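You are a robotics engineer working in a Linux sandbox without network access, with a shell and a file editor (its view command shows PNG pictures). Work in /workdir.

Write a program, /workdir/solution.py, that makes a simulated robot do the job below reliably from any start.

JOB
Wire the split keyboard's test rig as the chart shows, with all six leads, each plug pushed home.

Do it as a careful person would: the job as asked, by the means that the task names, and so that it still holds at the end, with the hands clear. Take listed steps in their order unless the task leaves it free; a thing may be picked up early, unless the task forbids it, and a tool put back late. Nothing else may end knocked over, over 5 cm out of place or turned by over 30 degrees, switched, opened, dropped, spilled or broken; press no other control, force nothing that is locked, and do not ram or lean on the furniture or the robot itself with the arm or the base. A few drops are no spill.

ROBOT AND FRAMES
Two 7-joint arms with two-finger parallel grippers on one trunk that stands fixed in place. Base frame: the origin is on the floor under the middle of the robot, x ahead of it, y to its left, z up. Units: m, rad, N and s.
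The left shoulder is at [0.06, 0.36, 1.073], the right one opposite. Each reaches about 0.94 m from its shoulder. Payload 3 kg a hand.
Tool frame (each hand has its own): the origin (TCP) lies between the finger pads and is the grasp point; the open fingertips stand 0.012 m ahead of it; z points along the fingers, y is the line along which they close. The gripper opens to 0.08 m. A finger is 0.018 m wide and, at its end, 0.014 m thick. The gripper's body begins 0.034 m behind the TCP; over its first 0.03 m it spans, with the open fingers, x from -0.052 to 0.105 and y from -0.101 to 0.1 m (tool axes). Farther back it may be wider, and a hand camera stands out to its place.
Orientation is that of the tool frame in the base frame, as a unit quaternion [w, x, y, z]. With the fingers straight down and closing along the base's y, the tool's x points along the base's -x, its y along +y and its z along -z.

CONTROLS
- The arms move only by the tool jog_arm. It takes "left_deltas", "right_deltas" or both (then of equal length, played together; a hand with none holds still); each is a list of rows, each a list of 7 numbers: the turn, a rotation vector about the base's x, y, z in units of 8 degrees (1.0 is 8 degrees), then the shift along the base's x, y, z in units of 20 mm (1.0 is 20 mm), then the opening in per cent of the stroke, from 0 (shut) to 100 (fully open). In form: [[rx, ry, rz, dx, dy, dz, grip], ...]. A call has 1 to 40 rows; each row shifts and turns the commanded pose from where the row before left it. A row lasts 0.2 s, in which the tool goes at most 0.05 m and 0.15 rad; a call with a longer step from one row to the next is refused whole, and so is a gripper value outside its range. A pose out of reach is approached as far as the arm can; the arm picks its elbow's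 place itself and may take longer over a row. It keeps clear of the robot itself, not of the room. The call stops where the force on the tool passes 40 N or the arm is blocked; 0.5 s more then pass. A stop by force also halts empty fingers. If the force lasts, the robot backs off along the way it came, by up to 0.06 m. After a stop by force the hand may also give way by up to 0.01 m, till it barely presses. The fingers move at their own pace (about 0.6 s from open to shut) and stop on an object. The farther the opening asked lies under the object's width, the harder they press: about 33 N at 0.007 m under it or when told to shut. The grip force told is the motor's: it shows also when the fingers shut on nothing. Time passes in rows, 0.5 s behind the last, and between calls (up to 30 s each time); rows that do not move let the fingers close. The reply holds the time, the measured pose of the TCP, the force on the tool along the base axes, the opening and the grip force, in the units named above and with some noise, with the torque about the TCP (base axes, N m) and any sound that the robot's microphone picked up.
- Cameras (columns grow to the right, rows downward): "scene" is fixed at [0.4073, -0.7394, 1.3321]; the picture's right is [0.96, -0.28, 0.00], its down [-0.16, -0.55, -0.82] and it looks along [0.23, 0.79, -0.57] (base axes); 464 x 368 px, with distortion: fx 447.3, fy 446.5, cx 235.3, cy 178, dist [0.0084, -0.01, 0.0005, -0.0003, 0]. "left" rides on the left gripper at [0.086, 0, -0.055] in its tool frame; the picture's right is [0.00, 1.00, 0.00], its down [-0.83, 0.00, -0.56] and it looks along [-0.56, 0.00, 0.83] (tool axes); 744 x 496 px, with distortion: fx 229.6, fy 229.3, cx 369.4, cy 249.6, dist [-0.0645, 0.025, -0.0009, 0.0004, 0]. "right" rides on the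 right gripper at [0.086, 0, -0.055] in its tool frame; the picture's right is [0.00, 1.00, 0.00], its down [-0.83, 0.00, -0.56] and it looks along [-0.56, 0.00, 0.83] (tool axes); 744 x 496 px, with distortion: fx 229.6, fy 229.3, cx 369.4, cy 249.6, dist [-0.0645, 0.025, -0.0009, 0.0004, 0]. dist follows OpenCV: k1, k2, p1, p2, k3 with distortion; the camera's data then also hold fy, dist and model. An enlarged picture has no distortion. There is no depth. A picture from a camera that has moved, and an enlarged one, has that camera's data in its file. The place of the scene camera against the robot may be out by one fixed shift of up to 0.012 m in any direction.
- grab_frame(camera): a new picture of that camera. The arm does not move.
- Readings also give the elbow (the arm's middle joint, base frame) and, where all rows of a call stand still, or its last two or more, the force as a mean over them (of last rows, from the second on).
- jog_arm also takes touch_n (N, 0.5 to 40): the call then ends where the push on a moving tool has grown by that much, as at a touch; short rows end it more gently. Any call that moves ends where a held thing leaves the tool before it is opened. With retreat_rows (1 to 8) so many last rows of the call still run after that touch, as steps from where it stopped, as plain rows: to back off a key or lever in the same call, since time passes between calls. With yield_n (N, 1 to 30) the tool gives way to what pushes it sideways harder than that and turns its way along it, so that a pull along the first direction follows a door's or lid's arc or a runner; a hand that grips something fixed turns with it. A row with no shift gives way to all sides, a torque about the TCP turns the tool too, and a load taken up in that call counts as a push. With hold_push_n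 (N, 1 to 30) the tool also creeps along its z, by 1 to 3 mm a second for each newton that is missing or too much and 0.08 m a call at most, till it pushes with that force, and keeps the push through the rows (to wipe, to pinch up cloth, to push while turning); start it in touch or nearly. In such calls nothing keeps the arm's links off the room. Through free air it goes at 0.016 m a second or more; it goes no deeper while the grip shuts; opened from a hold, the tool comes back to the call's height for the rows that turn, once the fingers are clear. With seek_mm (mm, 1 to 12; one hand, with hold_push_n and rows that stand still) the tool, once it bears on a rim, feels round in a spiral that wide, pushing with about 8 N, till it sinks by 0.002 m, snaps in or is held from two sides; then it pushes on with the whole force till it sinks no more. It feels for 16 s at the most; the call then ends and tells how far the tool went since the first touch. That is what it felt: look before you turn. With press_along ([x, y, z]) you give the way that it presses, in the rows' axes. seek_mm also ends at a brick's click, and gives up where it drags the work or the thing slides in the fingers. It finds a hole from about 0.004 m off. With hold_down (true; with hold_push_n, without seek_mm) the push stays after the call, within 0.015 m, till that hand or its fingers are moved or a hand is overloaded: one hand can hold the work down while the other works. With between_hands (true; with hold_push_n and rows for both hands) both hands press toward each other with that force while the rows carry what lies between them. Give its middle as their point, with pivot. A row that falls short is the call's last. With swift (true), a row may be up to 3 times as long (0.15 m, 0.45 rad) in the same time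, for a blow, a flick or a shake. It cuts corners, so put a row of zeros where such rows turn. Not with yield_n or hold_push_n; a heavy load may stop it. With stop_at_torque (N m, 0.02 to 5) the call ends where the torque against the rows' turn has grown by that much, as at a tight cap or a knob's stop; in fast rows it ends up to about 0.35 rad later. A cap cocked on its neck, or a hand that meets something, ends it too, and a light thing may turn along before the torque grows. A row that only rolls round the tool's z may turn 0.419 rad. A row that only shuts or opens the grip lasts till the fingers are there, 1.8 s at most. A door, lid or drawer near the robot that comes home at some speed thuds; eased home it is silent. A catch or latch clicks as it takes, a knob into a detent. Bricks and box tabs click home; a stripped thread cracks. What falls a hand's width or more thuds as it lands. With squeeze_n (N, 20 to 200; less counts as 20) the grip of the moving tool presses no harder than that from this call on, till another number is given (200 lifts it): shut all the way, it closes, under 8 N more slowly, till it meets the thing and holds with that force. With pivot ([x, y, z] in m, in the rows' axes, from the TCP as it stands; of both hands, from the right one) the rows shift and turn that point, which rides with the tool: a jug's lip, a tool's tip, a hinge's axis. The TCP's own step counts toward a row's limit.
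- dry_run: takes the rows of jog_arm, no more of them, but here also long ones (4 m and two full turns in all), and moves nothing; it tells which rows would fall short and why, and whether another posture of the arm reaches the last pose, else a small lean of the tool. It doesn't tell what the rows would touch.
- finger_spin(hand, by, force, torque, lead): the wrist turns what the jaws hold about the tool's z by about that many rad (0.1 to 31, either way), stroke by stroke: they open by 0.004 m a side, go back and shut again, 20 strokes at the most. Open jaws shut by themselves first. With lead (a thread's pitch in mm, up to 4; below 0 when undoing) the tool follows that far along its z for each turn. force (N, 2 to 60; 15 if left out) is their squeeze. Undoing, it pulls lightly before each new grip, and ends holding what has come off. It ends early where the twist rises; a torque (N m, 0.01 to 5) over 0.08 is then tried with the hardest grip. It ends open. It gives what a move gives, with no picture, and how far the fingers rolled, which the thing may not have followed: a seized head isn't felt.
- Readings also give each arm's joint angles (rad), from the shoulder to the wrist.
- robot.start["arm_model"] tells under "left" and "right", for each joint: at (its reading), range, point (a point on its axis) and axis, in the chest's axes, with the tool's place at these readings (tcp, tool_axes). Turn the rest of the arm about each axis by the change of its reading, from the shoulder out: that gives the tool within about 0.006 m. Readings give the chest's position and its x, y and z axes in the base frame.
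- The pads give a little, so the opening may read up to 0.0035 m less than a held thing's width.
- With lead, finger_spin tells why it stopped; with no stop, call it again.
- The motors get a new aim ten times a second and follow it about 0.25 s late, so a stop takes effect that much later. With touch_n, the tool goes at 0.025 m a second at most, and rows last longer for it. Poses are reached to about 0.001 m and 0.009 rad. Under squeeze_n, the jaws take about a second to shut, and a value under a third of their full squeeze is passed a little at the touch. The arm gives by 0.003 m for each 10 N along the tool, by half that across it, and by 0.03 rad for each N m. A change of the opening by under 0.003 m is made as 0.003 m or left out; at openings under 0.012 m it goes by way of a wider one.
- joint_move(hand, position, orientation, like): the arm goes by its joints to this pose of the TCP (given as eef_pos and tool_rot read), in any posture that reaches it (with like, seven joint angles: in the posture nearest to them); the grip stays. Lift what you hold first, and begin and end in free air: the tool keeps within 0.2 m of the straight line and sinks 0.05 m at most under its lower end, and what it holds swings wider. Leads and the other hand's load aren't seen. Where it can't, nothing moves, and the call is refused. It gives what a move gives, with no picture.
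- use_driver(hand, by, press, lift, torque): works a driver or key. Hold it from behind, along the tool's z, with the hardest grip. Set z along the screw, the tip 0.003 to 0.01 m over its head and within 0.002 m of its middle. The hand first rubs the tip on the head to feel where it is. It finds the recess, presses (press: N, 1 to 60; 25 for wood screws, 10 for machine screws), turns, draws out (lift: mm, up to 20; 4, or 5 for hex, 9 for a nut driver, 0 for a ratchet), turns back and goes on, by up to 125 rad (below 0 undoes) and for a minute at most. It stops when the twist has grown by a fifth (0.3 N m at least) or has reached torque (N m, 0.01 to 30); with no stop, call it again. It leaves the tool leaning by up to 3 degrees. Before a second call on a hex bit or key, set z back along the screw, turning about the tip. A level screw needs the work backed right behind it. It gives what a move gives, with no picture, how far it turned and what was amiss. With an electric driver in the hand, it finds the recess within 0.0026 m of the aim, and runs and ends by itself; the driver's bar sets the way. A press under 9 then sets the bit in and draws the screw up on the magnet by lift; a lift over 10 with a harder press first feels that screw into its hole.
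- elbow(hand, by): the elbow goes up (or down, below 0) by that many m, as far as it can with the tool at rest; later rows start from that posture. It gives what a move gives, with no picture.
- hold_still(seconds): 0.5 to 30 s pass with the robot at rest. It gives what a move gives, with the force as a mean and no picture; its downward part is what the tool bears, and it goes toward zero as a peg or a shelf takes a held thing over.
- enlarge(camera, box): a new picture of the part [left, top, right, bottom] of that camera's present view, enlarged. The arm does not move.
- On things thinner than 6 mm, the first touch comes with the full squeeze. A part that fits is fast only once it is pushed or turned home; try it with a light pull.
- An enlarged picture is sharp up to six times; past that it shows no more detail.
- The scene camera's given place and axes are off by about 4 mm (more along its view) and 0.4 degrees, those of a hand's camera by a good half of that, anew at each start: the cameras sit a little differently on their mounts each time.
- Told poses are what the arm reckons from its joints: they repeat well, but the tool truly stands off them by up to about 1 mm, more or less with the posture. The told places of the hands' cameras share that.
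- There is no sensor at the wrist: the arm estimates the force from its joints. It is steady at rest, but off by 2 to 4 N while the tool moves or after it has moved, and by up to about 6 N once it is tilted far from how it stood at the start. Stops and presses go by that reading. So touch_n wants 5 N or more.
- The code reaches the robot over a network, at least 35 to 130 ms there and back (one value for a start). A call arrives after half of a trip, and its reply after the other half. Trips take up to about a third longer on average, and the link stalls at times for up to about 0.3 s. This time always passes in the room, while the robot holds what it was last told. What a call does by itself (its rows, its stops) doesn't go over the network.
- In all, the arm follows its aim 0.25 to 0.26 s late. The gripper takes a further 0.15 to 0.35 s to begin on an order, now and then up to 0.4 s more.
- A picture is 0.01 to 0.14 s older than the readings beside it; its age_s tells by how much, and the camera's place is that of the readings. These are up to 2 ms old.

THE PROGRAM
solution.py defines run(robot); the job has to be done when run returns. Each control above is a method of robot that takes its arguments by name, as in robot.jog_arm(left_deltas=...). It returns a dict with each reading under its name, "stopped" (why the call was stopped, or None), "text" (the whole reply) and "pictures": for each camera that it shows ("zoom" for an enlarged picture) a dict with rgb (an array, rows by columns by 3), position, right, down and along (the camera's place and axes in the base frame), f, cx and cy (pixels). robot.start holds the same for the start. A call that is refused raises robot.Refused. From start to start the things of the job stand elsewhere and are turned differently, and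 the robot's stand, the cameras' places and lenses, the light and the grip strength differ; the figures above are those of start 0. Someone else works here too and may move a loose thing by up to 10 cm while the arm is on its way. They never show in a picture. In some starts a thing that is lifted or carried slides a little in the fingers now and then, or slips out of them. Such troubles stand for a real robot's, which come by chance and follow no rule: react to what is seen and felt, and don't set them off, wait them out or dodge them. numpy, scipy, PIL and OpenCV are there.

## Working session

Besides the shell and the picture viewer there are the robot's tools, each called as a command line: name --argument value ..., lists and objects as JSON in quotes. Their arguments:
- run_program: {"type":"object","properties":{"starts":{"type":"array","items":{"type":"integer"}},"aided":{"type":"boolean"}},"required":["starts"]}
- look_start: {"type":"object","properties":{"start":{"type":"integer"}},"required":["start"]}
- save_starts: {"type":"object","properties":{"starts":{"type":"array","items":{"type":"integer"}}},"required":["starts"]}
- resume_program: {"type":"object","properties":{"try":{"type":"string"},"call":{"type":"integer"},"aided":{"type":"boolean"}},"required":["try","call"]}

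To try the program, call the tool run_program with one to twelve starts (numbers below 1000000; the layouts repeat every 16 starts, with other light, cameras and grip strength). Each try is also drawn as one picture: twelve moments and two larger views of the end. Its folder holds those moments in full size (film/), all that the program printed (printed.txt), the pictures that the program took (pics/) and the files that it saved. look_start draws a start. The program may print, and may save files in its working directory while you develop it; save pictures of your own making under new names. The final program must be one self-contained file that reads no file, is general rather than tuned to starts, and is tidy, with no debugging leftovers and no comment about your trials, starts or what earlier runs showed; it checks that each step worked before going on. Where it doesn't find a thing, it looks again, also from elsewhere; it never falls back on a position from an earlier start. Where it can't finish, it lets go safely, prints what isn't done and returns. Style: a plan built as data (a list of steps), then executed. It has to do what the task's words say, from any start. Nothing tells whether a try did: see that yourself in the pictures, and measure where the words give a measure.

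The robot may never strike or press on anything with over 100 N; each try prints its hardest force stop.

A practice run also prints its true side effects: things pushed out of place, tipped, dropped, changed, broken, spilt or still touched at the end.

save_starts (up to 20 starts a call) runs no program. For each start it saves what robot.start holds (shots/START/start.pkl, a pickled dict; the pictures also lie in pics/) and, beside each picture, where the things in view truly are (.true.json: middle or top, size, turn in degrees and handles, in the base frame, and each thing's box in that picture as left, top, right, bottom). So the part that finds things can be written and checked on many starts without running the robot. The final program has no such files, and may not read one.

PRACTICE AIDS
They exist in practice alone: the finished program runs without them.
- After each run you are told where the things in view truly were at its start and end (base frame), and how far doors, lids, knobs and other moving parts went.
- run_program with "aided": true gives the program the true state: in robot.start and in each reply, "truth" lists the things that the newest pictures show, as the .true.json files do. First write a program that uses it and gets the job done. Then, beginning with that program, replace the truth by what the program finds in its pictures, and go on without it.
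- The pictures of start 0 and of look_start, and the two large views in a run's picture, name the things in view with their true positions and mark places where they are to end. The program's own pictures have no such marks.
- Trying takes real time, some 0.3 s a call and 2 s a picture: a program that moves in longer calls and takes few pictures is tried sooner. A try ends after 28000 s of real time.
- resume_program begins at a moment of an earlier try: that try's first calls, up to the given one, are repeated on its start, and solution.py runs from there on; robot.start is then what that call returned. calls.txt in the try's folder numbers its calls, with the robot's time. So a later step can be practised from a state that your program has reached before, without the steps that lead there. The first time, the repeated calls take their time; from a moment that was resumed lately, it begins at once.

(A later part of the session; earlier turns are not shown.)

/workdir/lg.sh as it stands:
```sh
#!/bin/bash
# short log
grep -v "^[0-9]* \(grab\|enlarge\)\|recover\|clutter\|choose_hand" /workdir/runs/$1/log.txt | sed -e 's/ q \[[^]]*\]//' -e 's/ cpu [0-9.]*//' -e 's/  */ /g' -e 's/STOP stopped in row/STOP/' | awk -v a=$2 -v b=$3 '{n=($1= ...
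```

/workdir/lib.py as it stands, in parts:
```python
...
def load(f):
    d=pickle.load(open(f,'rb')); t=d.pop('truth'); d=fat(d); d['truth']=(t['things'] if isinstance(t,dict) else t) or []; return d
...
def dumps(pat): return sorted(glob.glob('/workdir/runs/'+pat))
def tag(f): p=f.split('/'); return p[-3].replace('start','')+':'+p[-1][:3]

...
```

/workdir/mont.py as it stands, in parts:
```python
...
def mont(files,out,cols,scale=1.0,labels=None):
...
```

```bash
cd /workdir && ls runs runs/009_start19 runs/009_start19/film start0/pics; cat mont.py; ./lg.sh 009_start19 22 130 170
```

```text
runs:
002_start0
003_start0
004_start0
005_start0
005_start16
005_start32
006_start16
006_start17
006_start18
006_start19
006_start20
006_start22
006_start24
006_start25
006_start28
006_start29
006_start30
006_start31
007_start0
007_start1
007_start13
007_start6
008_start16
008_start17
008_start19
008_start20
009_start16
009_start17
009_start19
009_start20

runs/009_start19:
calls.txt
dump
film
film.png
log.txt
obs
pics
printed.txt
solution.py

runs/009_start19/film:
00_0s.png
01_24s.png
02_43s.png
03_70s.png
04_93s.png
05_113s.png
06_136s.png
07_161s.png
08_189s.png
09_242s.png
10_288s.png
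11_333s.png

start0/pics:
000_left.json
000_left.png
000_right.json
000_right.png
000_scene.json
000_scene.png
import sys, cv2, numpy as np
def mont(files,out,cols,scale=1.0,labels=None):
    ims=[cv2.imread(f) if isinstance(f,str) else f for f in files]; ims=[i if i is not None else np.zeros((50,50,3),np.uint8) for i in ims]
    ims=[cv2.resize(i,None,fx=scale,fy=scale,interpolation=cv2.INTER_AREA if scale<1 else cv2.INTER_CUBIC) for i in ims]
    h=max(i.shape[0] for i in ims); w=max(i.shape[1] for i in ims)
    rows=(len(ims)+cols-1)//cols
    M=np.zeros((rows*h,cols*w,3),np.uint8)
    for k,i in enumerate(ims):
        r,c=divmod(k,cols); M[r*h:r*h+i.shape[0],c*w:c*w+i.shape[1]]=i
        if labels: cv2.putText(M,str(labels[k]),(c*w+4,r*h+16),0,0.55,(255,0,255),2)
    cv2.imwrite(out,M)
if __name__=='__main__':
    mont(sys.argv[4:],sys.argv[1],int(sys.argv[2]),float(sys.argv[3]),[f.split('/')[-1][:-4] for f in sys.argv[4:]])
23 t43 joint r 0 [0.7209, -0.1308, 0.8602] z [ 0.94 0. -0.34] gap 0.0801 F [2.0, 5.9, 2.0] 
 > 24 survey [.] -> None
== 24 plug_in_first [. red tester POWER L left POWER]
25 t49 joint r 0 [0.6315, 0.0139, 0.9083] z [-0.17 0. -0.98] gap 0.0801 F [0.9, -0.4, -1.0] 
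 > 26 lying_plugs [right red 0.0130 0] -> [. [<red [0.6633 0.003 0.7443] az10 p0.0 r0 q1.00> <red [ 0.6873 -0.213 0.7443] az20 p0.0 r0 q1.00> <red [0.6533 0.043 0.7443] a
27 t51 jog_a r 4 [0.7329, -0.0032, 0.8341] z [ 0.13 0.05 -0.99] gap 0.0801 F [-0.5, 0.4, 0.8] 
29 t52 jog_a r 2 [0.7076, 0.0677, 0.8322] z [ 0.13 0.04 -0.99] gap 0.0801 F [0.5, 0.6, -0.1] 
 > 30 examine [right <red [0.6533 0.043 0.7443] az20 p0.0 r0 q1.00>] -> <red [0.6552 0.0441 0.7413] az16 p-0.2 r-0 q0.79>
31 t56 jog_a r 7 [0.6498, 0.0434, 0.7697] z [ 0.39 0.12 -0.91] gap 0.022 F [0.0, 1.3, 1.7] 
32 t58 jog_a r 5 [0.6494, 0.0423, 0.7539] z [ 0.39 0.11 -0.91] gap 0.022 F [1.6, 1.0, 2.2] STOP 5 (right hand): the force on the tool passed its limit at 40 N (the readin
33 t59 jog_a r 1 [0.6494, 0.0422, 0.7539] z [ 0.39 0.11 -0.91] gap 0.011 F [2.0, 0.8, 1.4] 
 > 33 grasp [right held([-0.4333 0. 13.9796] ang 66.1 q0.00) <red [0.6552 0.0441 0.7413] az16 p-0.2 r-0 q0.79> 66] -> None
34 t60 jog_a r 3 [0.6495, 0.0424, 0.7838] z [ 0.39 0.11 -0.91] gap 0.011 F [0.5, 0.8, -0.8] 
35 t64 jog_a r 19 [0.632, 0.0535, 1.1582] z [ 0.39 0.12 -0.91] gap 0.011 F [0.7, 2.7, -1.2] 
 > 36 free_spot [. . red [0.6313 0.0539 0.7383]] -> [0.6293 0.0519 0.7413]
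37 t69 joint r 0 [0.5676, 0.063, 1.158] z [-0.17 0. -0.98] gap 0.011 F [0.3, 0.3, -0.2] 
38 t73 joint r 0 [0.5672, 0.063, 1.1384] z [ 0.91 -0. -0.41] gap 0.011 F [4.0, 5.2, 0.0] 
39 t78 jog_a r 21 [0.6756, -0.0108, 0.8886] z [ 0.91 -0. -0.41] gap 0.011 F [2.3, 4.6, 1.8] 
 > 39 hang_and_lay [right held([-0.4333 0. 13.9796] ang 66.1 q0.00) tester POWER L [0.6313 0.0539 0.7383]] -> [0.6293 0.0519 0.7413]
40 t81 jog_a r 10 [0.7855, -0.0851, 0.831] z [ 0.91 0. -0.41] gap 0.011 F [2.5, 5.3, 1.9] 
 > 41 sight_held [right held([1.5557 0.2707 8.7308] ang 66.5 q0.69)] -> None
 > 42 sight_socket [right held([1.5557 0.2707 8.7308] ang 66.5 q0.69) tester POWER L] -> [ 0.8324 -0.0859 0.7783]
43 t84 jog_a r 8 [0.8243, -0.0856, 0.8068] z [ 0.92 0. -0.39] gap 0.011 F [1.8, 5.6, 2.7] 
44 t93 jog_a r 3 [0.8241, -0.0849, 0.7959] z [ 0.93 -0.02 -0.37] gap 0.011 F [2.5, 6.9, 2.6] STOP 3 (right hand): it sank and bears again, or is held from two sides; the 
 > 44 insert [right held([1.5557 0.2707 8.7308] ang 66.5 q0.69) tester POWER L] -> None
45 t94 jog_a r 1 [0.8241, -0.0849, 0.7958] z [ 0.93 -0.02 -0.37] gap 0.0209 F [2.9, 6.7, 1.4] 
46 t96 jog_a r 3 [0.7922, -0.0846, 0.8089] z [ 0.93 -0.02 -0.37] gap 0.0209 F [4.2, 5.8, 1.8] 
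47 t98 jog_a r 8 [0.6807, -0.0836, 0.9182] z [ 0.93 -0.02 -0.38] gap 0.0209 F [3.0, 5.1, 0.0] 
 > 47 let_go [right] -> None
 > 47 plug_in_first [. red tester POWER L left POWER] -> None
== 47 plug_in_second [. red left POWER tester POWER L]
48 t101 jog_a r 9 [0.651, 0.0527, 0.9086] z [-0. 0.01 -1. ] gap 0.0799 F [0.7, -0.2, 0.5] 
 > 49 lying_plugs [right red 0.0519 180] -> [. [<red [0.6193 0.0759 0.7443] az150 p0.0 r0 q1.00>]]
50 t102 jog_a r 4 [0.5326, 0.0442, 0.8331] z [-0.11 0.07 -0.99] gap 0.0799 F [1.2, 0.8, 0.5] 
52 t103 jog_a r 2 [0.5695, 0.111, 0.8335] z [-0.13 0.07 -0.99] gap 0.0799 F [0.4, 0.5, 0.6] 
 > 53 examine [right <red [0.6193 0.0759 0.7443] az150 p0.0 r0 q1.00>] -> <red [0.6181 0.0749 0.7432] az150 p0.1 r0 q0.80>
54 t107 jog_a r 7 [0.6231, 0.0714, 0.769] z [-0.27 0.16 -0.95] gap 0.022 F [0.2, -0.1, -1.5] 
55 t109 jog_a r 5 [0.6229, 0.0727, 0.7531] z [-0.26 0.15 -0.95] gap 0.022 F [-0.3, 0.9, 3.0] 
56 t110 jog_a r 1 [0.622, 0.0726, 0.753] z [-0.26 0.15 -0.95] gap 0.011 F [0.8, -1.4, 2.0] 
 > 56 grasp [right held([-1.3905 -0. 10.7276] ang 72.4 q0.00) <red [0.6181 0.0749 0.7432] az150 p0.1 r0 q0.80> 72] -> None
57 t111 jog_a r 3 [0.6223, 0.0727, 0.7821] z [-0.26 0.15 -0.95] gap 0.011 F [0.3, 0.4, -2.5] 
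58 t113 jog_a r 6 [0.6811, 0.0727, 0.8777] z [-0.26 0.15 -0.95] gap 0.011 F [-0.6, 0.9, -1.7] 
59 t117 joint r 0 [0.6808, 0.0732, 0.878] z [ 0.95 -0.01 -0.3 ] gap 0.011 F [4.5, 6.0, 0.5] 
 > 59 bring_round [right held([-1.3905 -0. 10.7276] ang 72.4 q0.00) left POWER] -> None
60 t119 jog_a r 7 [0.7479, 0.1123, 0.8303] z [ 0.95 -0.01 -0.3 ] gap 0.011 F [2.9, 6.1, 1.1] 
 > 61 sight_held [right held([-2.023 0.265 9.9298] ang 73.3 q0.65)] -> None
 > 62 sight_socket [right held([-2.023 0.265 9.9298] ang 73.3 q0.65) left POWER] -> [0.7919 0.1122 0.7783]
63 t122 jog_a r 7 [0.7831, 0.1117, 0.8088] z [ 0.96 0. -0.29] gap 0.011 F [3.0, 5.8, 1.5] 
64 t126 jog_a r 3 [0.782, 0.112, 0.795] z [ 0.96 -0. -0.27] gap 0.011 F [2.7, 5.5, 3.4] STOP 3 (right hand): it sank and bears again, or is held from two sides; the comma
 > 64 insert [right held([-2.023 0.265 9.9298] ang 73.3 q0.65) left POWER] -> None
65 t127 jog_a r 1 [0.782, 0.1119, 0.7949] z [ 0.96 -0. -0.27] gap 0.0209 F [3.7, 5.3, 2.5] 
66 t128 jog_a r 3 [0.7493, 0.1124, 0.8041] z [ 0.96 -0. -0.27] gap 0.0209 F [4.4, 7.3, 0.8] 
67 t131 jog_a r 7 [0.6802, 0.1117, 0.9175] z [ 0.96 -0.01 -0.27] gap 0.0209 F [2.9, 7.8, 0.1] 
 > 67 let_go [right] -> None
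 > 67 plug_in_second [. red left POWER tester POWER L] -> None
== 67 plug_in_first [. red tester POWER R right POWER]
68 t136 jog_a r 23 [0.6325, -0.231, 0.9094] z [-0.17 -0. -0.98] gap 0.0796 F [0.6, 2.7, -1.1] 
 > 69 lying_plugs [right red -0.2310 0] -> [. [<red [ 0.7093 -0.2501 0.7443] az20 p0.0 r0 q1.00> <red [ 0.6913 -0.2121 0.7443] az20 p0.0 r0 q0.99>]]
70 t138 jog_a r 4 [0.7071, -0.1756, 0.8326] z [ 0.12 0.04 -0.99] gap 0.0796 F [-1.2, 0.2, 0.1] 
72 t139 jog_a r 2 [0.7331, -0.2459, 0.8332] z [ 0.13 0.05 -0.99] gap 0.0796 F [0.3, 1.7, 0.0] 
 > 73 examine [right <red [ 0.7093 -0.2501 0.7443] az20 p0.0 r0 q1.00>] -> <red [ 0.7082 -0.2499 0.7416] az25 p-1.7 r0 q0.77>
74 t143 jog_a r 6 [0.7022, -0.2542, 0.7712] z [ 0.4 0.19 -0.9 ] gap 0.0218 F [2.1, 1.7, -1.1] 
75 t145 jog_a r 5 [0.703, -0.2519, 0.7539] z [ 0.4 0.19 -0.9 ] gap 0.0218 F [1.0, 2.1, 1.5] STOP 5 (right hand): the force on the tool passed its limit at 40 N (the readi
76 t147 jog_a r 1 [0.7031, -0.2516, 0.7539] z [ 0.4 0.19 -0.9 ] gap 0.0106 F [1.2, 1.8, 3.6] 
 > 76 grasp [right held([ 0.5838 -0. 13.339 ] ang 65.8 q0.00) <red [ 0.7082 -0.2499 0.7416] az25 p-1.7 r0 q0.77> 66] -> None
77 t148 jog_a r 3 [0.7028, -0.252, 0.7823] z [ 0.4 0.19 -0.9 ] gap 0.0106 F [2.9, 1.8, -1.3] 
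78 t153 jog_a r 19 [0.631, -0.2742, 1.1587] z [ 0.39 0.19 -0.9 ] gap 0.0106 F [-0.2, 1.6, -0.8] 
 > 79 free_spot [. . red [ 0.6313 -0.2742 0.7383]] -> [ 0.6293 -0.2662 0.7413]
80 t157 joint r 0 [0.5677, -0.2772, 1.1582] z [-0.17 0. -0.98] gap 0.0108 F [0.3, 2.1, -0.4] 
81 t161 joint r 0 [0.5675, -0.2772, 1.1382] z [ 0.91 -0. -0.41] gap 0.0108 F [3.8, 6.1, 2.2] 
82 t166 jog_a r 21 [0.6765, -0.2075, 0.8887] z [ 0.91 -0.01 -0.41] gap 0.0108 F [2.9, 6.1, 0.7] 
 > 82 hang_and_lay [right held([ 0.5838 -0. 13.339 ] ang 65.8 q0.00) tester POWER R [ 0.6313 -0.2742 0.7383]] -> [ 0.6293 -0.2662 0.7413]
83 t169 jog_a r 10 [0.7857, -0.1335, 0.8296] z [ 0.91 -0.01 -0.41] gap 0.0108 F [2.8, 4.6, 2.0] 
 > 84 sight_held [right held([1.5131 0.4044 9.8091] ang 65.3 q0.75)] -> None
 > 85 sight_socket [right held([1.5131 0.4044 9.8091] ang 65.3 q0.75) tester POWER R] -> [ 0.8326 -0.1341 0.7783]
86 t172 jog_a r 7 [0.8229, -0.1336, 0.8075] z [ 0.91 0. -0.42] gap 0.0106 F [2.4, 5.5, 1.3] 
87 t176 jog_a r 3 [0.8229, -0.1339, 0.7954] z [ 0.92 -0.01 -0.39] gap 0.0106 F [3.2, 6.3, 3.2] STOP 3 (right hand): it sank and bears again, or is held from two sides; th
 > 87 insert [right held([1.5131 0.4044 9.8091] ang 65.3 q0.75) tester POWER R] -> None
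88 t178 jog_a r 1 [0.8228, -0.1339, 0.7952] z [ 0.92 -0.01 -0.39] gap 0.0207 F [2.6, 6.1, 2.7] 
89 t179 jog_a r 3 [0.7911, -0.1338, 0.809] z [ 0.92 -0.01 -0.39] gap 0.0207 F [4.1, 6.1, 0.2] 
90 t181 jog_a r 8 [0.6808, -0.1336, 0.9179] z [ 0.92 -0.01 -0.39] gap 0.0207 F [3.7, 7.2, -0.5] 
 > 90 let_go [right] -> None
 > 90 plug_in_first [. red tester POWER R right POWER] -> None
== 90 plug_in_second [. red right POWER tester POWER R]
91 t186 joint r 0 [0.6512, -0.2663, 0.9082] z [-0. -0. -1.] gap 0.0207 F [1.1, 0.4, 0.1] 
92 t188 jog_a r 1 [0.6513, -0.2662, 0.9083] z [-0. -0. -1.] gap 0.0801 F [1.0, 0.4, 0.1] 
 > 93 lying_plugs [right red -0.2662 180] -> [. [<red [ 0.6553 -0.2981 0.7443] az-150 p0.0 r0 q1.00>]]
94 t189 jog_a r 4 [0.5676, -0.2673, 0.8329] z [-0.12 -0.07 -0.99] gap 0.0801 F [1.3, 0.5, 0.8] 
96 t190 jog_a r 2 [0.606, -0.3323, 0.8335] z [-0.12 -0.06 -0.99] gap 0.0801 F [-1.2, 2.9, -0.7] 
 > 97 examine [right <red [ 0.6553 -0.2981 0.7443] az-150 p0.0 r0 q1.00>] -> <red [ 0.6558 -0.2989 0.7416] az-155 p-1.6 r0 q0.79>
 !! grasp there is no room to grip the plug
 > 97 grasp [right <red [ 0.6558 -0.2989 0.7416] az-155 p-1.6 r0 q0.79> 72] -> None
 !! plug_in_second there is no room to grip the plug
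 > 97 plug_in_second [. red right POWER tester POWER R] -> None
98 t193 jog_a r 1 [0.6061, -0.3326, 0.8334] z [-0.12 -0.07 -0.99] gap 0.0801 F [-0.3, 2.1, -0.2] 
99 t194 jog_a r 3 [0.6105, -0.33, 0.868] z [-0.12 -0.07 -0.99] gap 0.0801 F [0.5, 1.4, -2.2] 
100 t196 jog_a r 4 [0.6101, -0.3308, 0.9189] z [-0.12 -0.07 -0.99] gap 0.0801 F [-1.0, 1.8, -1.9] 
 > 100 let_go [right] -> None
== 100 plug_in_second [. red right POWER tester POWER R]
101 t197 jog_a r 4 [0.6517, -0.2654, 0.9081] z [-0. 0. -1.] gap 0.0801 F [0.1, -0.6, -0.3] 
 > 102 lying_plugs [right red -0.2662 180] -> [. [<red [ 0.6553 -0.2981 0.7443] az-150 p0.0 r0 q0.99>]]
103 t199 jog_a r 4 [0.5679, -0.2677, 0.833] z [-0.12 -0.07 -0.99] gap 0.0801 F [1.5, 1.6, 0.1] 
105 t200 jog_a r 2 [0.6052, -0.3328, 0.8329] z [-0.12 -0.06 -0.99] gap 0.0801 F [-0.1, 1.5, 0.1] 
 > 106 examine [right <red [ 0.6553 -0.2981 0.7443] az-150 p0.0 r0 q0.99>] -> <red [ 0.6557 -0.2985 0.7421] az-155 p-0.7 r0 q0.78>
107 t204 jog_a r 7 [0.6604, -0.296, 0.7703] z [-0.29 -0.14 -0.95] gap 0.0224 F [0.1, 3.1, 0.0] 
108 t206 jog_a r 5 [0.6612, -0.2959, 0.7531] z [-0.29 -0.14 -0.95] gap 0.0224 F [-0.2, 0.8, 0.5] STOP 5 (right hand): the force on the tool changed by as much as was aske
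109 t207 jog_a r 1 [0.6613, -0.296, 0.7531] z [-0.29 -0.14 -0.95] gap 0.0108 F [0.0, 0.9, 0.4] 
 > 109 grasp [right held([-2.2376 -0. 12.3958] ang 71.9 q0.00) <red [ 0.6557 -0.2985 0.7421] az-155 p-0.7 r0 q0.78> 72] -> None
110 t208 jog_a r 3 [0.6607, -0.2958, 0.7838] z [-0.29 -0.14 -0.95] gap 0.0108 F [0.4, 1.0, -1.3] 
111 t210 jog_a r 5 [0.6815, -0.2962, 0.8777] z [-0.3 -0.14 -0.95] gap 0.0108 F [0.1, 1.1, -0.7] 
112 t216 joint r 0 [0.6812, -0.2955, 0.8783] z [ 0.91 -0.27 -0.31] gap 0.0108 F [4.1, 6.9, 0.9] 
 > 112 bring_round [right held([-2.2376 -0. 12.3958] ang 71.9 q0.00) right POWER] -> None
113 t218 jog_a r 7 [0.7454, -0.3249, 0.831] z [ 0.91 -0.27 -0.31] gap 0.0108 F [2.1, 7.8, 1.8] 
 > 114 sight_held [right held([-1.5526 0.3632 10.6281] ang 72.0 q0.63)] -> None
 > 115 sight_socket [right held([-1.5526 0.3632 10.6281] ang 72.0 q0.63) right POWER] -> [ 0.7908 -0.3278 0.7783]
116 t221 jog_a r 7 [0.7819, -0.3249, 0.8096] z [ 0.91 -0.27 -0.31] gap 0.0108 F [3.0, 7.2, 1.6] 
117 t225 jog_a r 3 [0.7823, -0.3261, 0.7959] z [ 0.92 -0.28 -0.28] gap 0.0108 F [3.2, 6.7, 4.5] STOP 3 (right hand): it sank and bears again, or is held from two sides; t
 > 117 insert [right held([-1.5526 0.3632 10.6281] ang 72.0 q0.63) right POWER] -> None
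118 t226 jog_a r 1 [0.7822, -0.3261, 0.7958] z [ 0.92 -0.28 -0.28] gap 0.0207 F [3.7, 6.4, 2.7] 
119 t227 jog_a r 3 [0.7503, -0.3162, 0.8052] z [ 0.92 -0.28 -0.28] gap 0.0207 F [2.7, 6.0, -0.7] 
120 t230 jog_a r 7 [0.6812, -0.3168, 0.9182] z [ 0.92 -0.28 -0.28] gap 0.0207 F [2.0, 7.2, 0.8] 
 > 120 let_go [right] -> None
 > 120 plug_in_second [. red right POWER tester POWER R] -> None
== 120 plug_in_first [. white tester USB left USB]
121 t234 joint r 0 [0.6312, -0.0398, 0.9082] z [-0.17 -0. -0.98] gap 0.0207 F [-0.2, 1.1, -0.2] 
122 t236 jog_a r 1 [0.6313, -0.0398, 0.9083] z [-0.17 -0. -0.98] gap 0.0799 F [-0.5, 0.0, 0.4] 
 > 123 lying_plugs [right white -0.0401 0] -> [. [<white [ 0.7213 -0.1281 0.7428] az-10 p0.0 r0 q1.00> <white [ 0.7133 -0.1701 0.7428] az-10 p0.0 r0 q1.00>]]
124 t238 jog_a r 5 [0.7197, -0.199, 0.8334] z [ 0.14 -0.02 -0.99] gap 0.0799 F [0.4, 2.9, 0.4] 
126 t239 jog_a r 2 [0.7318, -0.1257, 0.8331] z [ 0.14 -0.03 -0.99] gap 0.0799 F [1.4, 1.5, 0.3] 
 > 127 examine [right <white [ 0.7213 -0.1281 0.7428] az-10 p0.0 r0 q1.00>] -> <white [ 0.722 -0.128 0.7401] az-11 p0.1 r-7 q0.64>
128 t242 jog_a r 5 [0.7172, -0.1265, 0.7707] z [ 0.28 -0.11 -0.95] gap 0.0255 F [1.2, 1.8, 1.3] 
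129 t244 jog_a r 5 [0.7162, -0.1258, 0.7549] z [ 0.3 -0.11 -0.95] gap 0.0253 F [0.6, 0.6, 4.6] 
130 t245 jog_a r 1 [0.7162, -0.1257, 0.755] z [ 0.3 -0.11 -0.95] gap 0.0152 F [0.2, 1.8, 4.2] 
 > 130 grasp [right held([-1.0984 -0. 16.0894] ang 71.4 q0.00) <white [ 0.722 -0.128 0.7401] az-11 p0.1 r-7 q0.64> 72] -> None
```

View /workdir/start0/pics/000_scene.png

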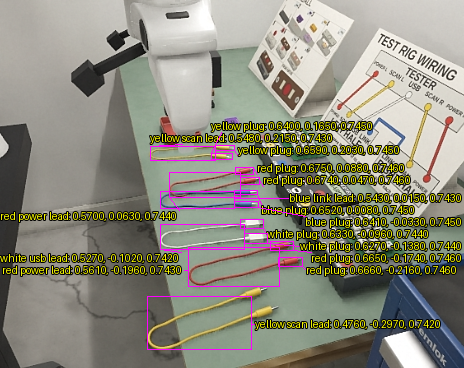

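View /workdir/runs/009_start19/film.png

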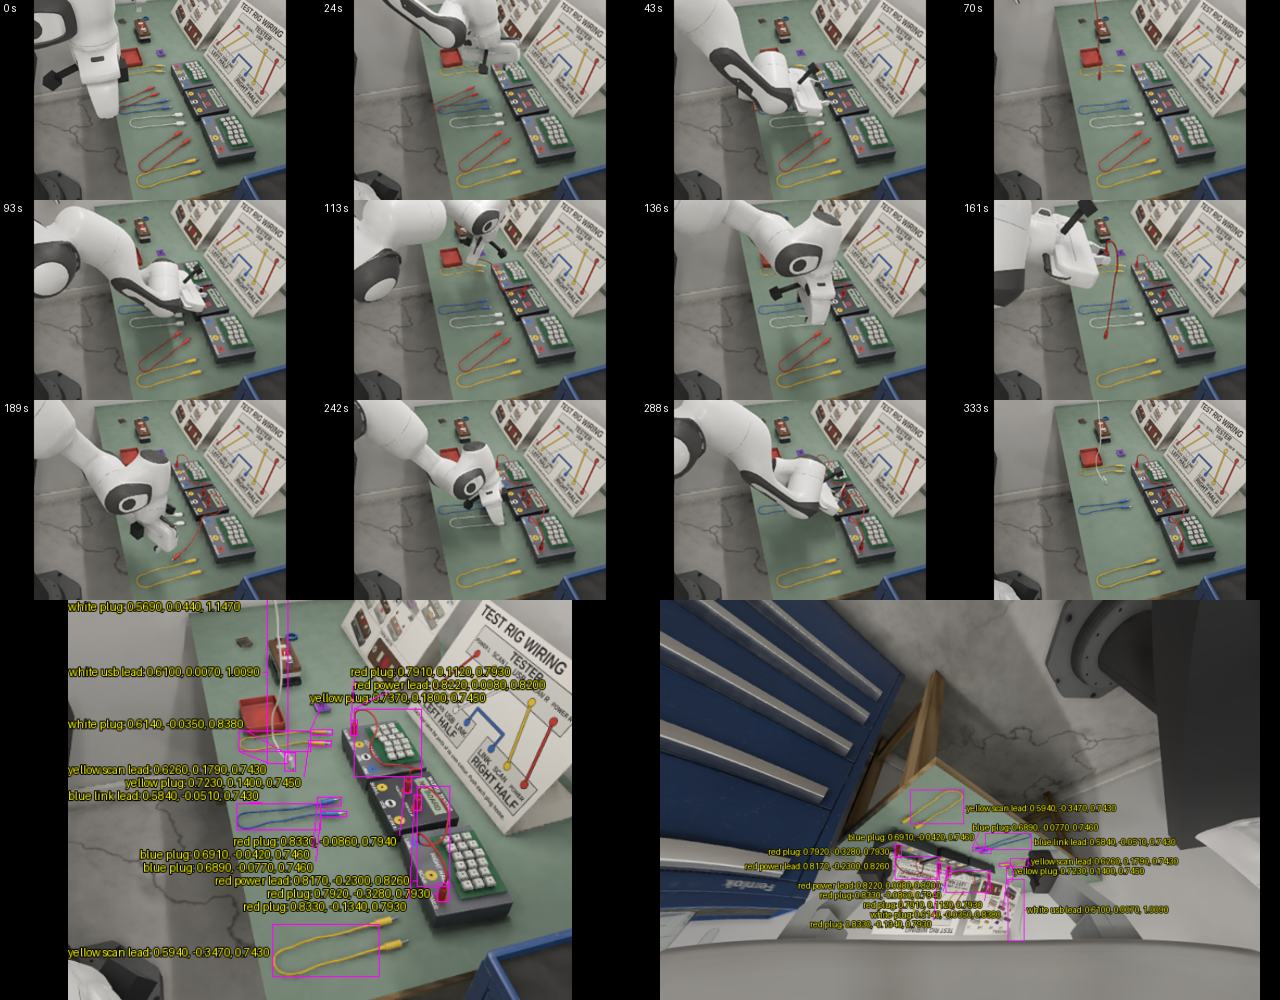

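```bash
cd /workdir && ./lg.sh 009_start19 130 200 330 | grep -v "^[0-9]* t[0-9]* jog_a . [0-9]* .*\] *$" | head -40; cat t9.py; cat t12.py | head -40
```

```text
 > 130 grasp [right held([-1.0984 -0. 16.0894] ang 71.4 q0.00) <white [ 0.722 -0.128 0.7401] az-11 p0.1 r-7 q0.64> 72] -> None
 > 133 free_spot [. . white [0.6313 0.0299 0.7383]] -> [0.6313 0.0319 0.7413]
134 t256 joint r 0 [0.5714, 0.0452, 1.1587] z [-0.18 -0. -0.98] gap 0.0154 F [1.2, 1.3, -2.1] 
135 t260 joint r 0 [0.5712, 0.0453, 1.1384] z [ 0.95 -0. -0.32] gap 0.0152 F [3.2, 6.1, 2.5] 
 > 136 hang_and_lay [right held([-1.0984 -0. 16.0894] ang 71.4 q0.00) tester USB [0.6313 0.0299 0.7383]] -> [0.6313 0.0319 0.7413]
 > 138 sight_held [right held([ 2.3953 0.3187 16.4762] ang 51.5 q0.68)] -> None
 > 139 sight_socket [right held([ 2.3953 0.3187 16.4762] ang 51.5 q0.68) tester USB] -> [ 0.7913 -0.1101 0.7783]
 !! insert the plug did not go home
 > 142 insert [right held([ 2.3953 0.3187 16.4762] ang 51.5 q0.68) tester USB] -> None
 !! plug_in_first the plug did not go home
 > 142 plug_in_first [. white tester USB left USB] -> None
144 t295 joint r 0 [0.6712, -0.114, 0.8778] z [-0.26 0. -0.97] gap 0.0152 F [0.2, 0.6, -0.8] 
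 > 146 put_down [right held([ 2.3953 0.3187 16.4762] ang 51.5 q0.68)] -> None
 > 149 let_go [right] -> None
== 149 plug_in_first [. white tester USB left USB]
 > 151 lying_plugs [right white -0.0401 0] -> [. [<white [0.6493 0.0279 0.7428] az110 p0.0 r0 q1.00> <white [ 0.6673 -0.1161 0.7428] az170 p0.0 r0 q0.97>]]
153 t317 joint l 0 [0.5632, 0.0601, 0.8329] z [-0.05 0.13 -0.99] gap 0.0801 F [0.1, -1.1, -0.1] 
 > 156 examine [left <white [0.6493 0.0279 0.7428] az110 p0.0 r0 q1.00>] -> <white [0.6484 0.0286 0.7453] az107 p2.0 r9 q0.53>
158 t324 jog_a l 5 [0.6507, 0.0237, 0.7563] z [-0.15 0.24 -0.96] gap 0.026 F [-0.3, -0.2, 0.0] STOP 5 (left hand): the force on the tool changed by as much as was asked; the commanded pose now lies on the row's line, as far along as the tool got
 > 159 grasp [left held([-2.0169 -0. 12.1562] ang 71.9 q0.00) <white [0.6484 0.0286 0.7453] az107 p2.0 r9 q0.53> 72] -> None
 > 162 free_spot [. . white [0.6313 0.0299 0.7383]] -> [0.6313 0.0299 0.7413]
163 t333 joint l 0 [0.5712, 0.0437, 1.1588] z [-0.18 0. -0.98] gap 0.0152 F [1.3, -0.9, 0.2] 
164 joint_move REFUSED it found no way there; nothing moved
 !! hang_and_lay joint_move was refused: it found no way there; nothing moved
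 > 164 hang_and_lay [left held([-2.0169 -0. 12.1562] ang 71.9 q0.00) tester USB [0.6313 0.0299 0.7383]] -> None
 !! plug_in_first joint_move was refused: it found no way there; nothing moved
 > 164 plug_in_first [. white tester USB left USB] -> None
from lib import *
import sys
ims=[];lab=[]
for pat in sys.argv[1:]:
  for f in dumps(pat):
    d=load(f); n=f.split('/')[-1][4:-4]; h=d['args'][0]; V=d['views']; t0=time.time()
    if not V: continue
    if n=='examine':
        g=d['args'][1]; V=V[::-1]
        seen=spot_plugs(V[0],g.colour,g.place-0.035,g.place+0.035,g.place[2])
        if not seen: print(tag(f),'none'); continue
        p=measure_lying(V,min(seen,key=lambda p: np.linalg.norm(p.place-g.place)-0.03*p.quality))
        print(tag(f),ppr(p),near_truth(d,p).round(1),'%.1fs'%(time.time()-t0))
    else:
        q=measure_held(V[0],h.held,h.place,h.axes); p=q.moved(h.place,h.axes)
        print(tag(f),h.held.colour,'was',hpr(h.held),'now',hpr(q),near_truth(d,p).round(1),'%.1fs'%(time.time()-t0))
    for v in V: ims.append(draw(v,[p])); lab.append(tag(f))
mont(ims,'view/a.png',6,0.45,lab)
from lib import *
for f in dumps('009*/dump/*examine*')+dumps('009*/dump/*sight_held*'):
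    d=load(f); h=d['after'][0]; v=d['views'][-1]
    p=d['result'] if 'exam' in f else h.held.moved(h.place,h.axes)
    print(tag(f),f[-10:-4],h.name,((v.told_place-h.place)@h.axes*1000).round(1),(h.mount*1000).round(1),near_truth(d,p).round(1) if p else None)
for f in dumps('009*/dump/*survey*'):
    d=load(f); st=d['after'][0]; V=d['views']
    found=identify(V,st.sockets['tester USB']-[0.05,0.28,0],st.sockets['tester USB']+[0.08,0.28,0],0.78)
    m,s,e=adjust(found[1],found[0],0.78)
    print(tag(f),'top %.4f'%s['tester USB'][2],'err %.2f'%e,[ (sum(1 for a in found[1] if a[0] is v), round(float(np.sqrt(np.mean([((v.project(s[a[1]])-a[2])**2).sum() for a in found[1] if a[0] is v]))),2)) for v in V])
```

```bash
cd /workdir && cat > t13.py <<'E'
from lib import *
ims=[];lab=[]
for f in dumps('009*/dump/*'):
    n=f.split('/')[-1][4:-4]
    if n not in('examine','sight_held','sight_socket'): continue
    d=load(f); h=d['args'][0]
    c=d['args'][1].colour if n=='examine' else h.held.colour
    if c!='white': continue
    for v in d['views']: ims.append(v.rgb[:,:,::-1]); lab.append(tag(f)+n[-4:]); print(lab[-1],v.rgb.shape)
mont(ims,'view/a.png',3,0.8,lab)
E
python t13.py
```

```text
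009_19:127mine (500, 744, 3)
009_19:127mine (500, 744, 3)
009_19:138held (500, 744, 3)
009_19:139cket (500, 744, 3)
009_19:156mine (500, 744, 3)
009_19:156mine (500, 744, 3)
```

View /workdir/view/a.png

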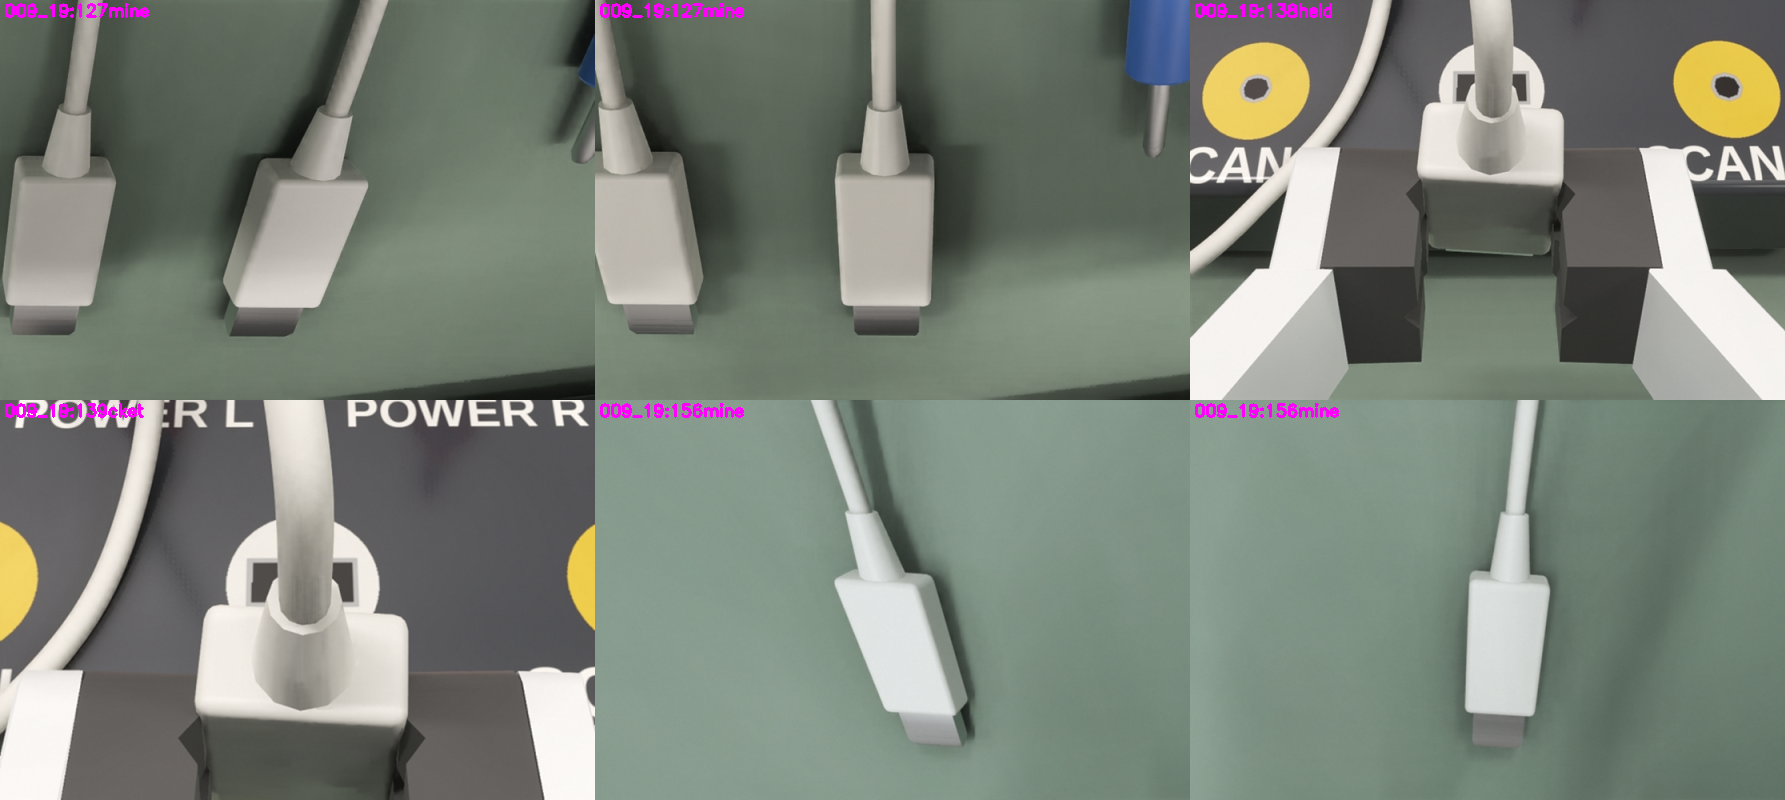

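```bash
cd /workdir && for s in 16 17 19 20; do echo "--- $s"; grep -B4 "first touch\|felt\|16 s" runs/009_start$s/log.txt | grep -v enlarge | grep "sight_\|touch\|16 s\|jog_a . [678] " | sed -e 's/ q \[[^]]*\]//' -e 's/ cpu [0-9.]*//' -e 's/  */ /g' -e 's/STOP stopped in row . ([a-z]* hand)//' -e 's/; the commanded pose.*got//' | cut -c1-260; done; grep -h "the tool\|sank" runs/009_start16/calls.txt | head -3
```

```text
--- 16
 > 42 sight_held [left held([-2.5746 0.6136 10.1949] ang 73.3 q0.78)] -> None
 > 43 sight_socket [left held([-2.5746 0.6136 10.1949] ang 73.3 q0.78) tester POWER L] -> [ 0.7823 -0.0375 0.7797]
44 t89 jog_a l 7 [0.7725, -0.0367, 0.8098] z [ 0.96 0. -0.29] gap 0.0109 F [-3.1, 1.3, -1.2] 
45 t98 jog_a l 3 [0.7742, -0.0363, 0.7994] z [ 0.95 0. -0.3 ] gap 0.0109 F [-2.2, 2.3, -4.4] : it sank and bears again, or is held from two sides; the commanded pose is now the measured one the left tool went since the first touch: [0.0007, -0.0002, -0.005]
 > 70 sight_held [left held([-1.9033 0.5828 6.656 ] ang 70.2 q0.76)] -> None
 > 71 sight_socket [left held([-1.9033 0.5828 6.656 ] ang 70.2 q0.76) tester POWER L] -> [ 0.7822 -0.0375 0.7797]
72 t155 jog_a l 7 [0.7766, -0.0372, 0.8101] z [ 0.94 -0. -0.34] gap 0.0109 F [-2.7, 2.9, -2.5] 
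73 t165 jog_a l 3 [0.7772, -0.0363, 0.8001] z [ 0.93 -0. -0.37] gap 0.0109 F [-1.9, 0.0, -2.5] : it sank and bears again, or is held from two sides; the commanded pose is now the measured one the left tool went since the first touch: [0.0002, 0.0003, -0.0052]
--- 17
 > 44 sight_held [left held([-0.3411 -0.1711 8.5947] ang 65.7 q0.79)] -> None
 > 45 sight_socket [left held([-0.3411 -0.1711 8.5947] ang 65.7 q0.79) tester POWER L] -> [0.8327 0.1132 0.7805]
46 t94 jog_a l 7 [0.8244, 0.113, 0.8104] z [ 0.91 0. -0.41] gap 0.0103 F [-0.6, 2.8, -2.1] 
47 t98 jog_a l 3 [0.8243, 0.1138, 0.7984] z [ 0.92 0.01 -0.39] gap 0.0106 F [-0.9, 3.9, -2.9] : it sank and bears again, or is held from two sides; the commanded pose is now the measured one the left tool went since the first touch: [-0.0005, 0.0001, -0.0075] 
 > 65 sight_held [left held([-0.4321 0.4384 11.0013] ang 71.4 q0.76)] -> None
 > 66 sight_socket [left held([-0.4321 0.4384 11.0013] ang 71.4 q0.76) left POWER] -> [0.7906 0.3104 0.7805]
67 t133 jog_a l 7 [0.7801, 0.3072, 0.8101] z [ 0.9 0.29 -0.32] gap 0.0106 F [-0.9, 2.9, -4.0] 
68 t137 jog_a l 3 [0.7798, 0.3082, 0.7971] z [ 0.91 0.3 -0.27] gap 0.0106 F [-0.8, 2.0, -2.9] : it sank and bears again, or is held from two sides; the commanded pose is now the measured one the left tool went since the first touch: [-0.0003, 0.0, -0.0075] hea
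 > 89 sight_held [left held([-2.7722 0.2977 8.6922] ang 71.6 q0.77)] -> None
 > 90 sight_socket [left held([-2.7722 0.2977 8.6922] ang 71.6 q0.77) tester POWER R] -> [0.8325 0.0652 0.7805]
91 t181 jog_a l 7 [0.8246, 0.0655, 0.8115] z [ 0.95 -0. -0.32] gap 0.0106 F [-0.7, 3.9, -3.6] 
92 t185 jog_a l 3 [0.8253, 0.0658, 0.7988] z [ 0.94 0. -0.33] gap 0.0106 F [-0.5, 3.4, -1.6] : it sank and bears again, or is held from two sides; the commanded pose is now the measured one the left tool went since the first touch: [0.0002, -0.0002, -0.0069] h
--- 19
 > 41 sight_held [right held([1.5557 0.2707 8.7308] ang 66.5 q0.69)] -> None
 > 42 sight_socket [right held([1.5557 0.2707 8.7308] ang 66.5 q0.69) tester POWER L] -> [ 0.8324 -0.0859 0.7783]
43 t84 jog_a r 8 [0.8243, -0.0856, 0.8068] z [ 0.92 0. -0.39] gap 0.011 F [1.8, 5.6, 2.7] 
44 t93 jog_a r 3 [0.8241, -0.0849, 0.7959] z [ 0.93 -0.02 -0.37] gap 0.011 F [2.5, 6.9, 2.6] : it sank and bears again, or is held from two sides; the commanded pose is now the measured one the right tool went since the first touch: [0.0004, 0.0009, -0.0078] h
 > 61 sight_held [right held([-2.023 0.265 9.9298] ang 73.3 q0.65)] -> None
 > 62 sight_socket [right held([-2.023 0.265 9.9298] ang 73.3 q0.65) left POWER] -> [0.7919 0.1122 0.7783]
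63 t122 jog_a r 7 [0.7831, 0.1117, 0.8088] z [ 0.96 0. -0.29] gap 0.011 F [3.0, 5.8, 1.5] 
64 t126 jog_a r 3 [0.782, 0.112, 0.795] z [ 0.96 -0. -0.27] gap 0.011 F [2.7, 5.5, 3.4] : it sank and bears again, or is held from two sides; the commanded pose is now the measured one the right tool went since the first touch: [-0.0004, -0.0001, -0.0074] hear
 > 84 sight_held [right held([1.5131 0.4044 9.8091] ang 65.3 q0.75)] -> None
 > 85 sight_socket [right held([1.5131 0.4044 9.8091] ang 65.3 q0.75) tester POWER R] -> [ 0.8326 -0.1341 0.7783]
86 t172 jog_a r 7 [0.8229, -0.1336, 0.8075] z [ 0.91 0. -0.42] gap 0.0106 F [2.4, 5.5, 1.3] 
87 t176 jog_a r 3 [0.8229, -0.1339, 0.7954] z [ 0.92 -0.01 -0.39] gap 0.0106 F [3.2, 6.3, 3.2] : it sank and bears again, or is held from two sides; the commanded pose is now the measured one the right tool went since the first touch: [-0.0001, 0.0002, -0.0075
 > 114 sight_held [right held([-1.5526 0.3632 10.6281] ang 72.0 q0.63)] -> None
 > 115 sight_socket [right held([-1.5526 0.3632 10.6281] ang 72.0 q0.63) right POWER] -> [ 0.7908 -0.3278 0.7783]
116 t221 jog_a r 7 [0.7819, -0.3249, 0.8096] z [ 0.91 -0.27 -0.31] gap 0.0108 F [3.0, 7.2, 1.6] 
117 t225 jog_a r 3 [0.7823, -0.3261, 0.7959] z [ 0.92 -0.28 -0.28] gap 0.0108 F [3.2, 6.7, 4.5] : it sank and bears again, or is held from two sides; the commanded pose is now the measured one the right tool went since the first touch: [0.0, -0.0002, -0.0076] 
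 > 138 sight_held [right held([ 2.3953 0.3187 16.4762] ang 51.5 q0.68)] -> None
 > 139 sight_socket [right held([ 2.3953 0.3187 16.4762] ang 51.5 q0.68) tester USB] -> [ 0.7913 -0.1101 0.7783]
140 t270 jog_a r 7 [0.7773, -0.1099, 0.8134] z [ 0.78 -0. -0.62] gap 0.0152 F [2.3, 4.6, 1.6] 
141 t288 jog_a r 3 [0.782, -0.1082, 0.8059] z [ 0.78 0.01 -0.62] gap 0.0152 F [0.4, 10.6, 9.4] the right tool went since the first touch: [0.005, 0.0016, -0.0019]
--- 20
 > 44 sight_held [left held([-1.6731 0.4371 10.6088] ang 69.2 q0.74)] -> None
 > 45 sight_socket [left held([-1.6731 0.4371 10.6088] ang 69.2 q0.74) tester POWER L] -> [0.7841 0.0635 0.7789]
46 t96 jog_a l 7 [0.775, 0.064, 0.8101] z [ 0.93 -0. -0.36] gap 0.0105 F [-0.2, -0.1, 0.2] 
47 t100 jog_a l 3 [0.7743, 0.064, 0.7978] z [ 0.94 0. -0.34] gap 0.0105 F [-0.4, 0.1, 1.9] : it sank and bears again, or is held from two sides; the commanded pose is now the measured one the left tool went since the first touch: [-0.0004, -0.0001, -0.0077] he
 > 65 sight_held [left held([-4.712 0.4064 10.0093] ang 75.3 q0.79)] -> None
 > 66 sight_socket [left held([-4.712 0.4064 10.0093] ang 75.3 q0.79) left POWER] -> [0.7448 0.2699 0.7789]
67 t136 jog_a l 7 [0.7367, 0.2687, 0.812] z [ 0.94 0.23 -0.26] gap 0.0108 F [-1.5, 0.1, 0.1] 
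68 t153 jog_a l 3 [0.7388, 0.2696, 0.8032] z [ 0.95 0.2 -0.25] gap 0.0108 F [5.2, -0.7, 7.2] the left tool went since the first touch: [0.0025, 0.001, -0.0043]
```

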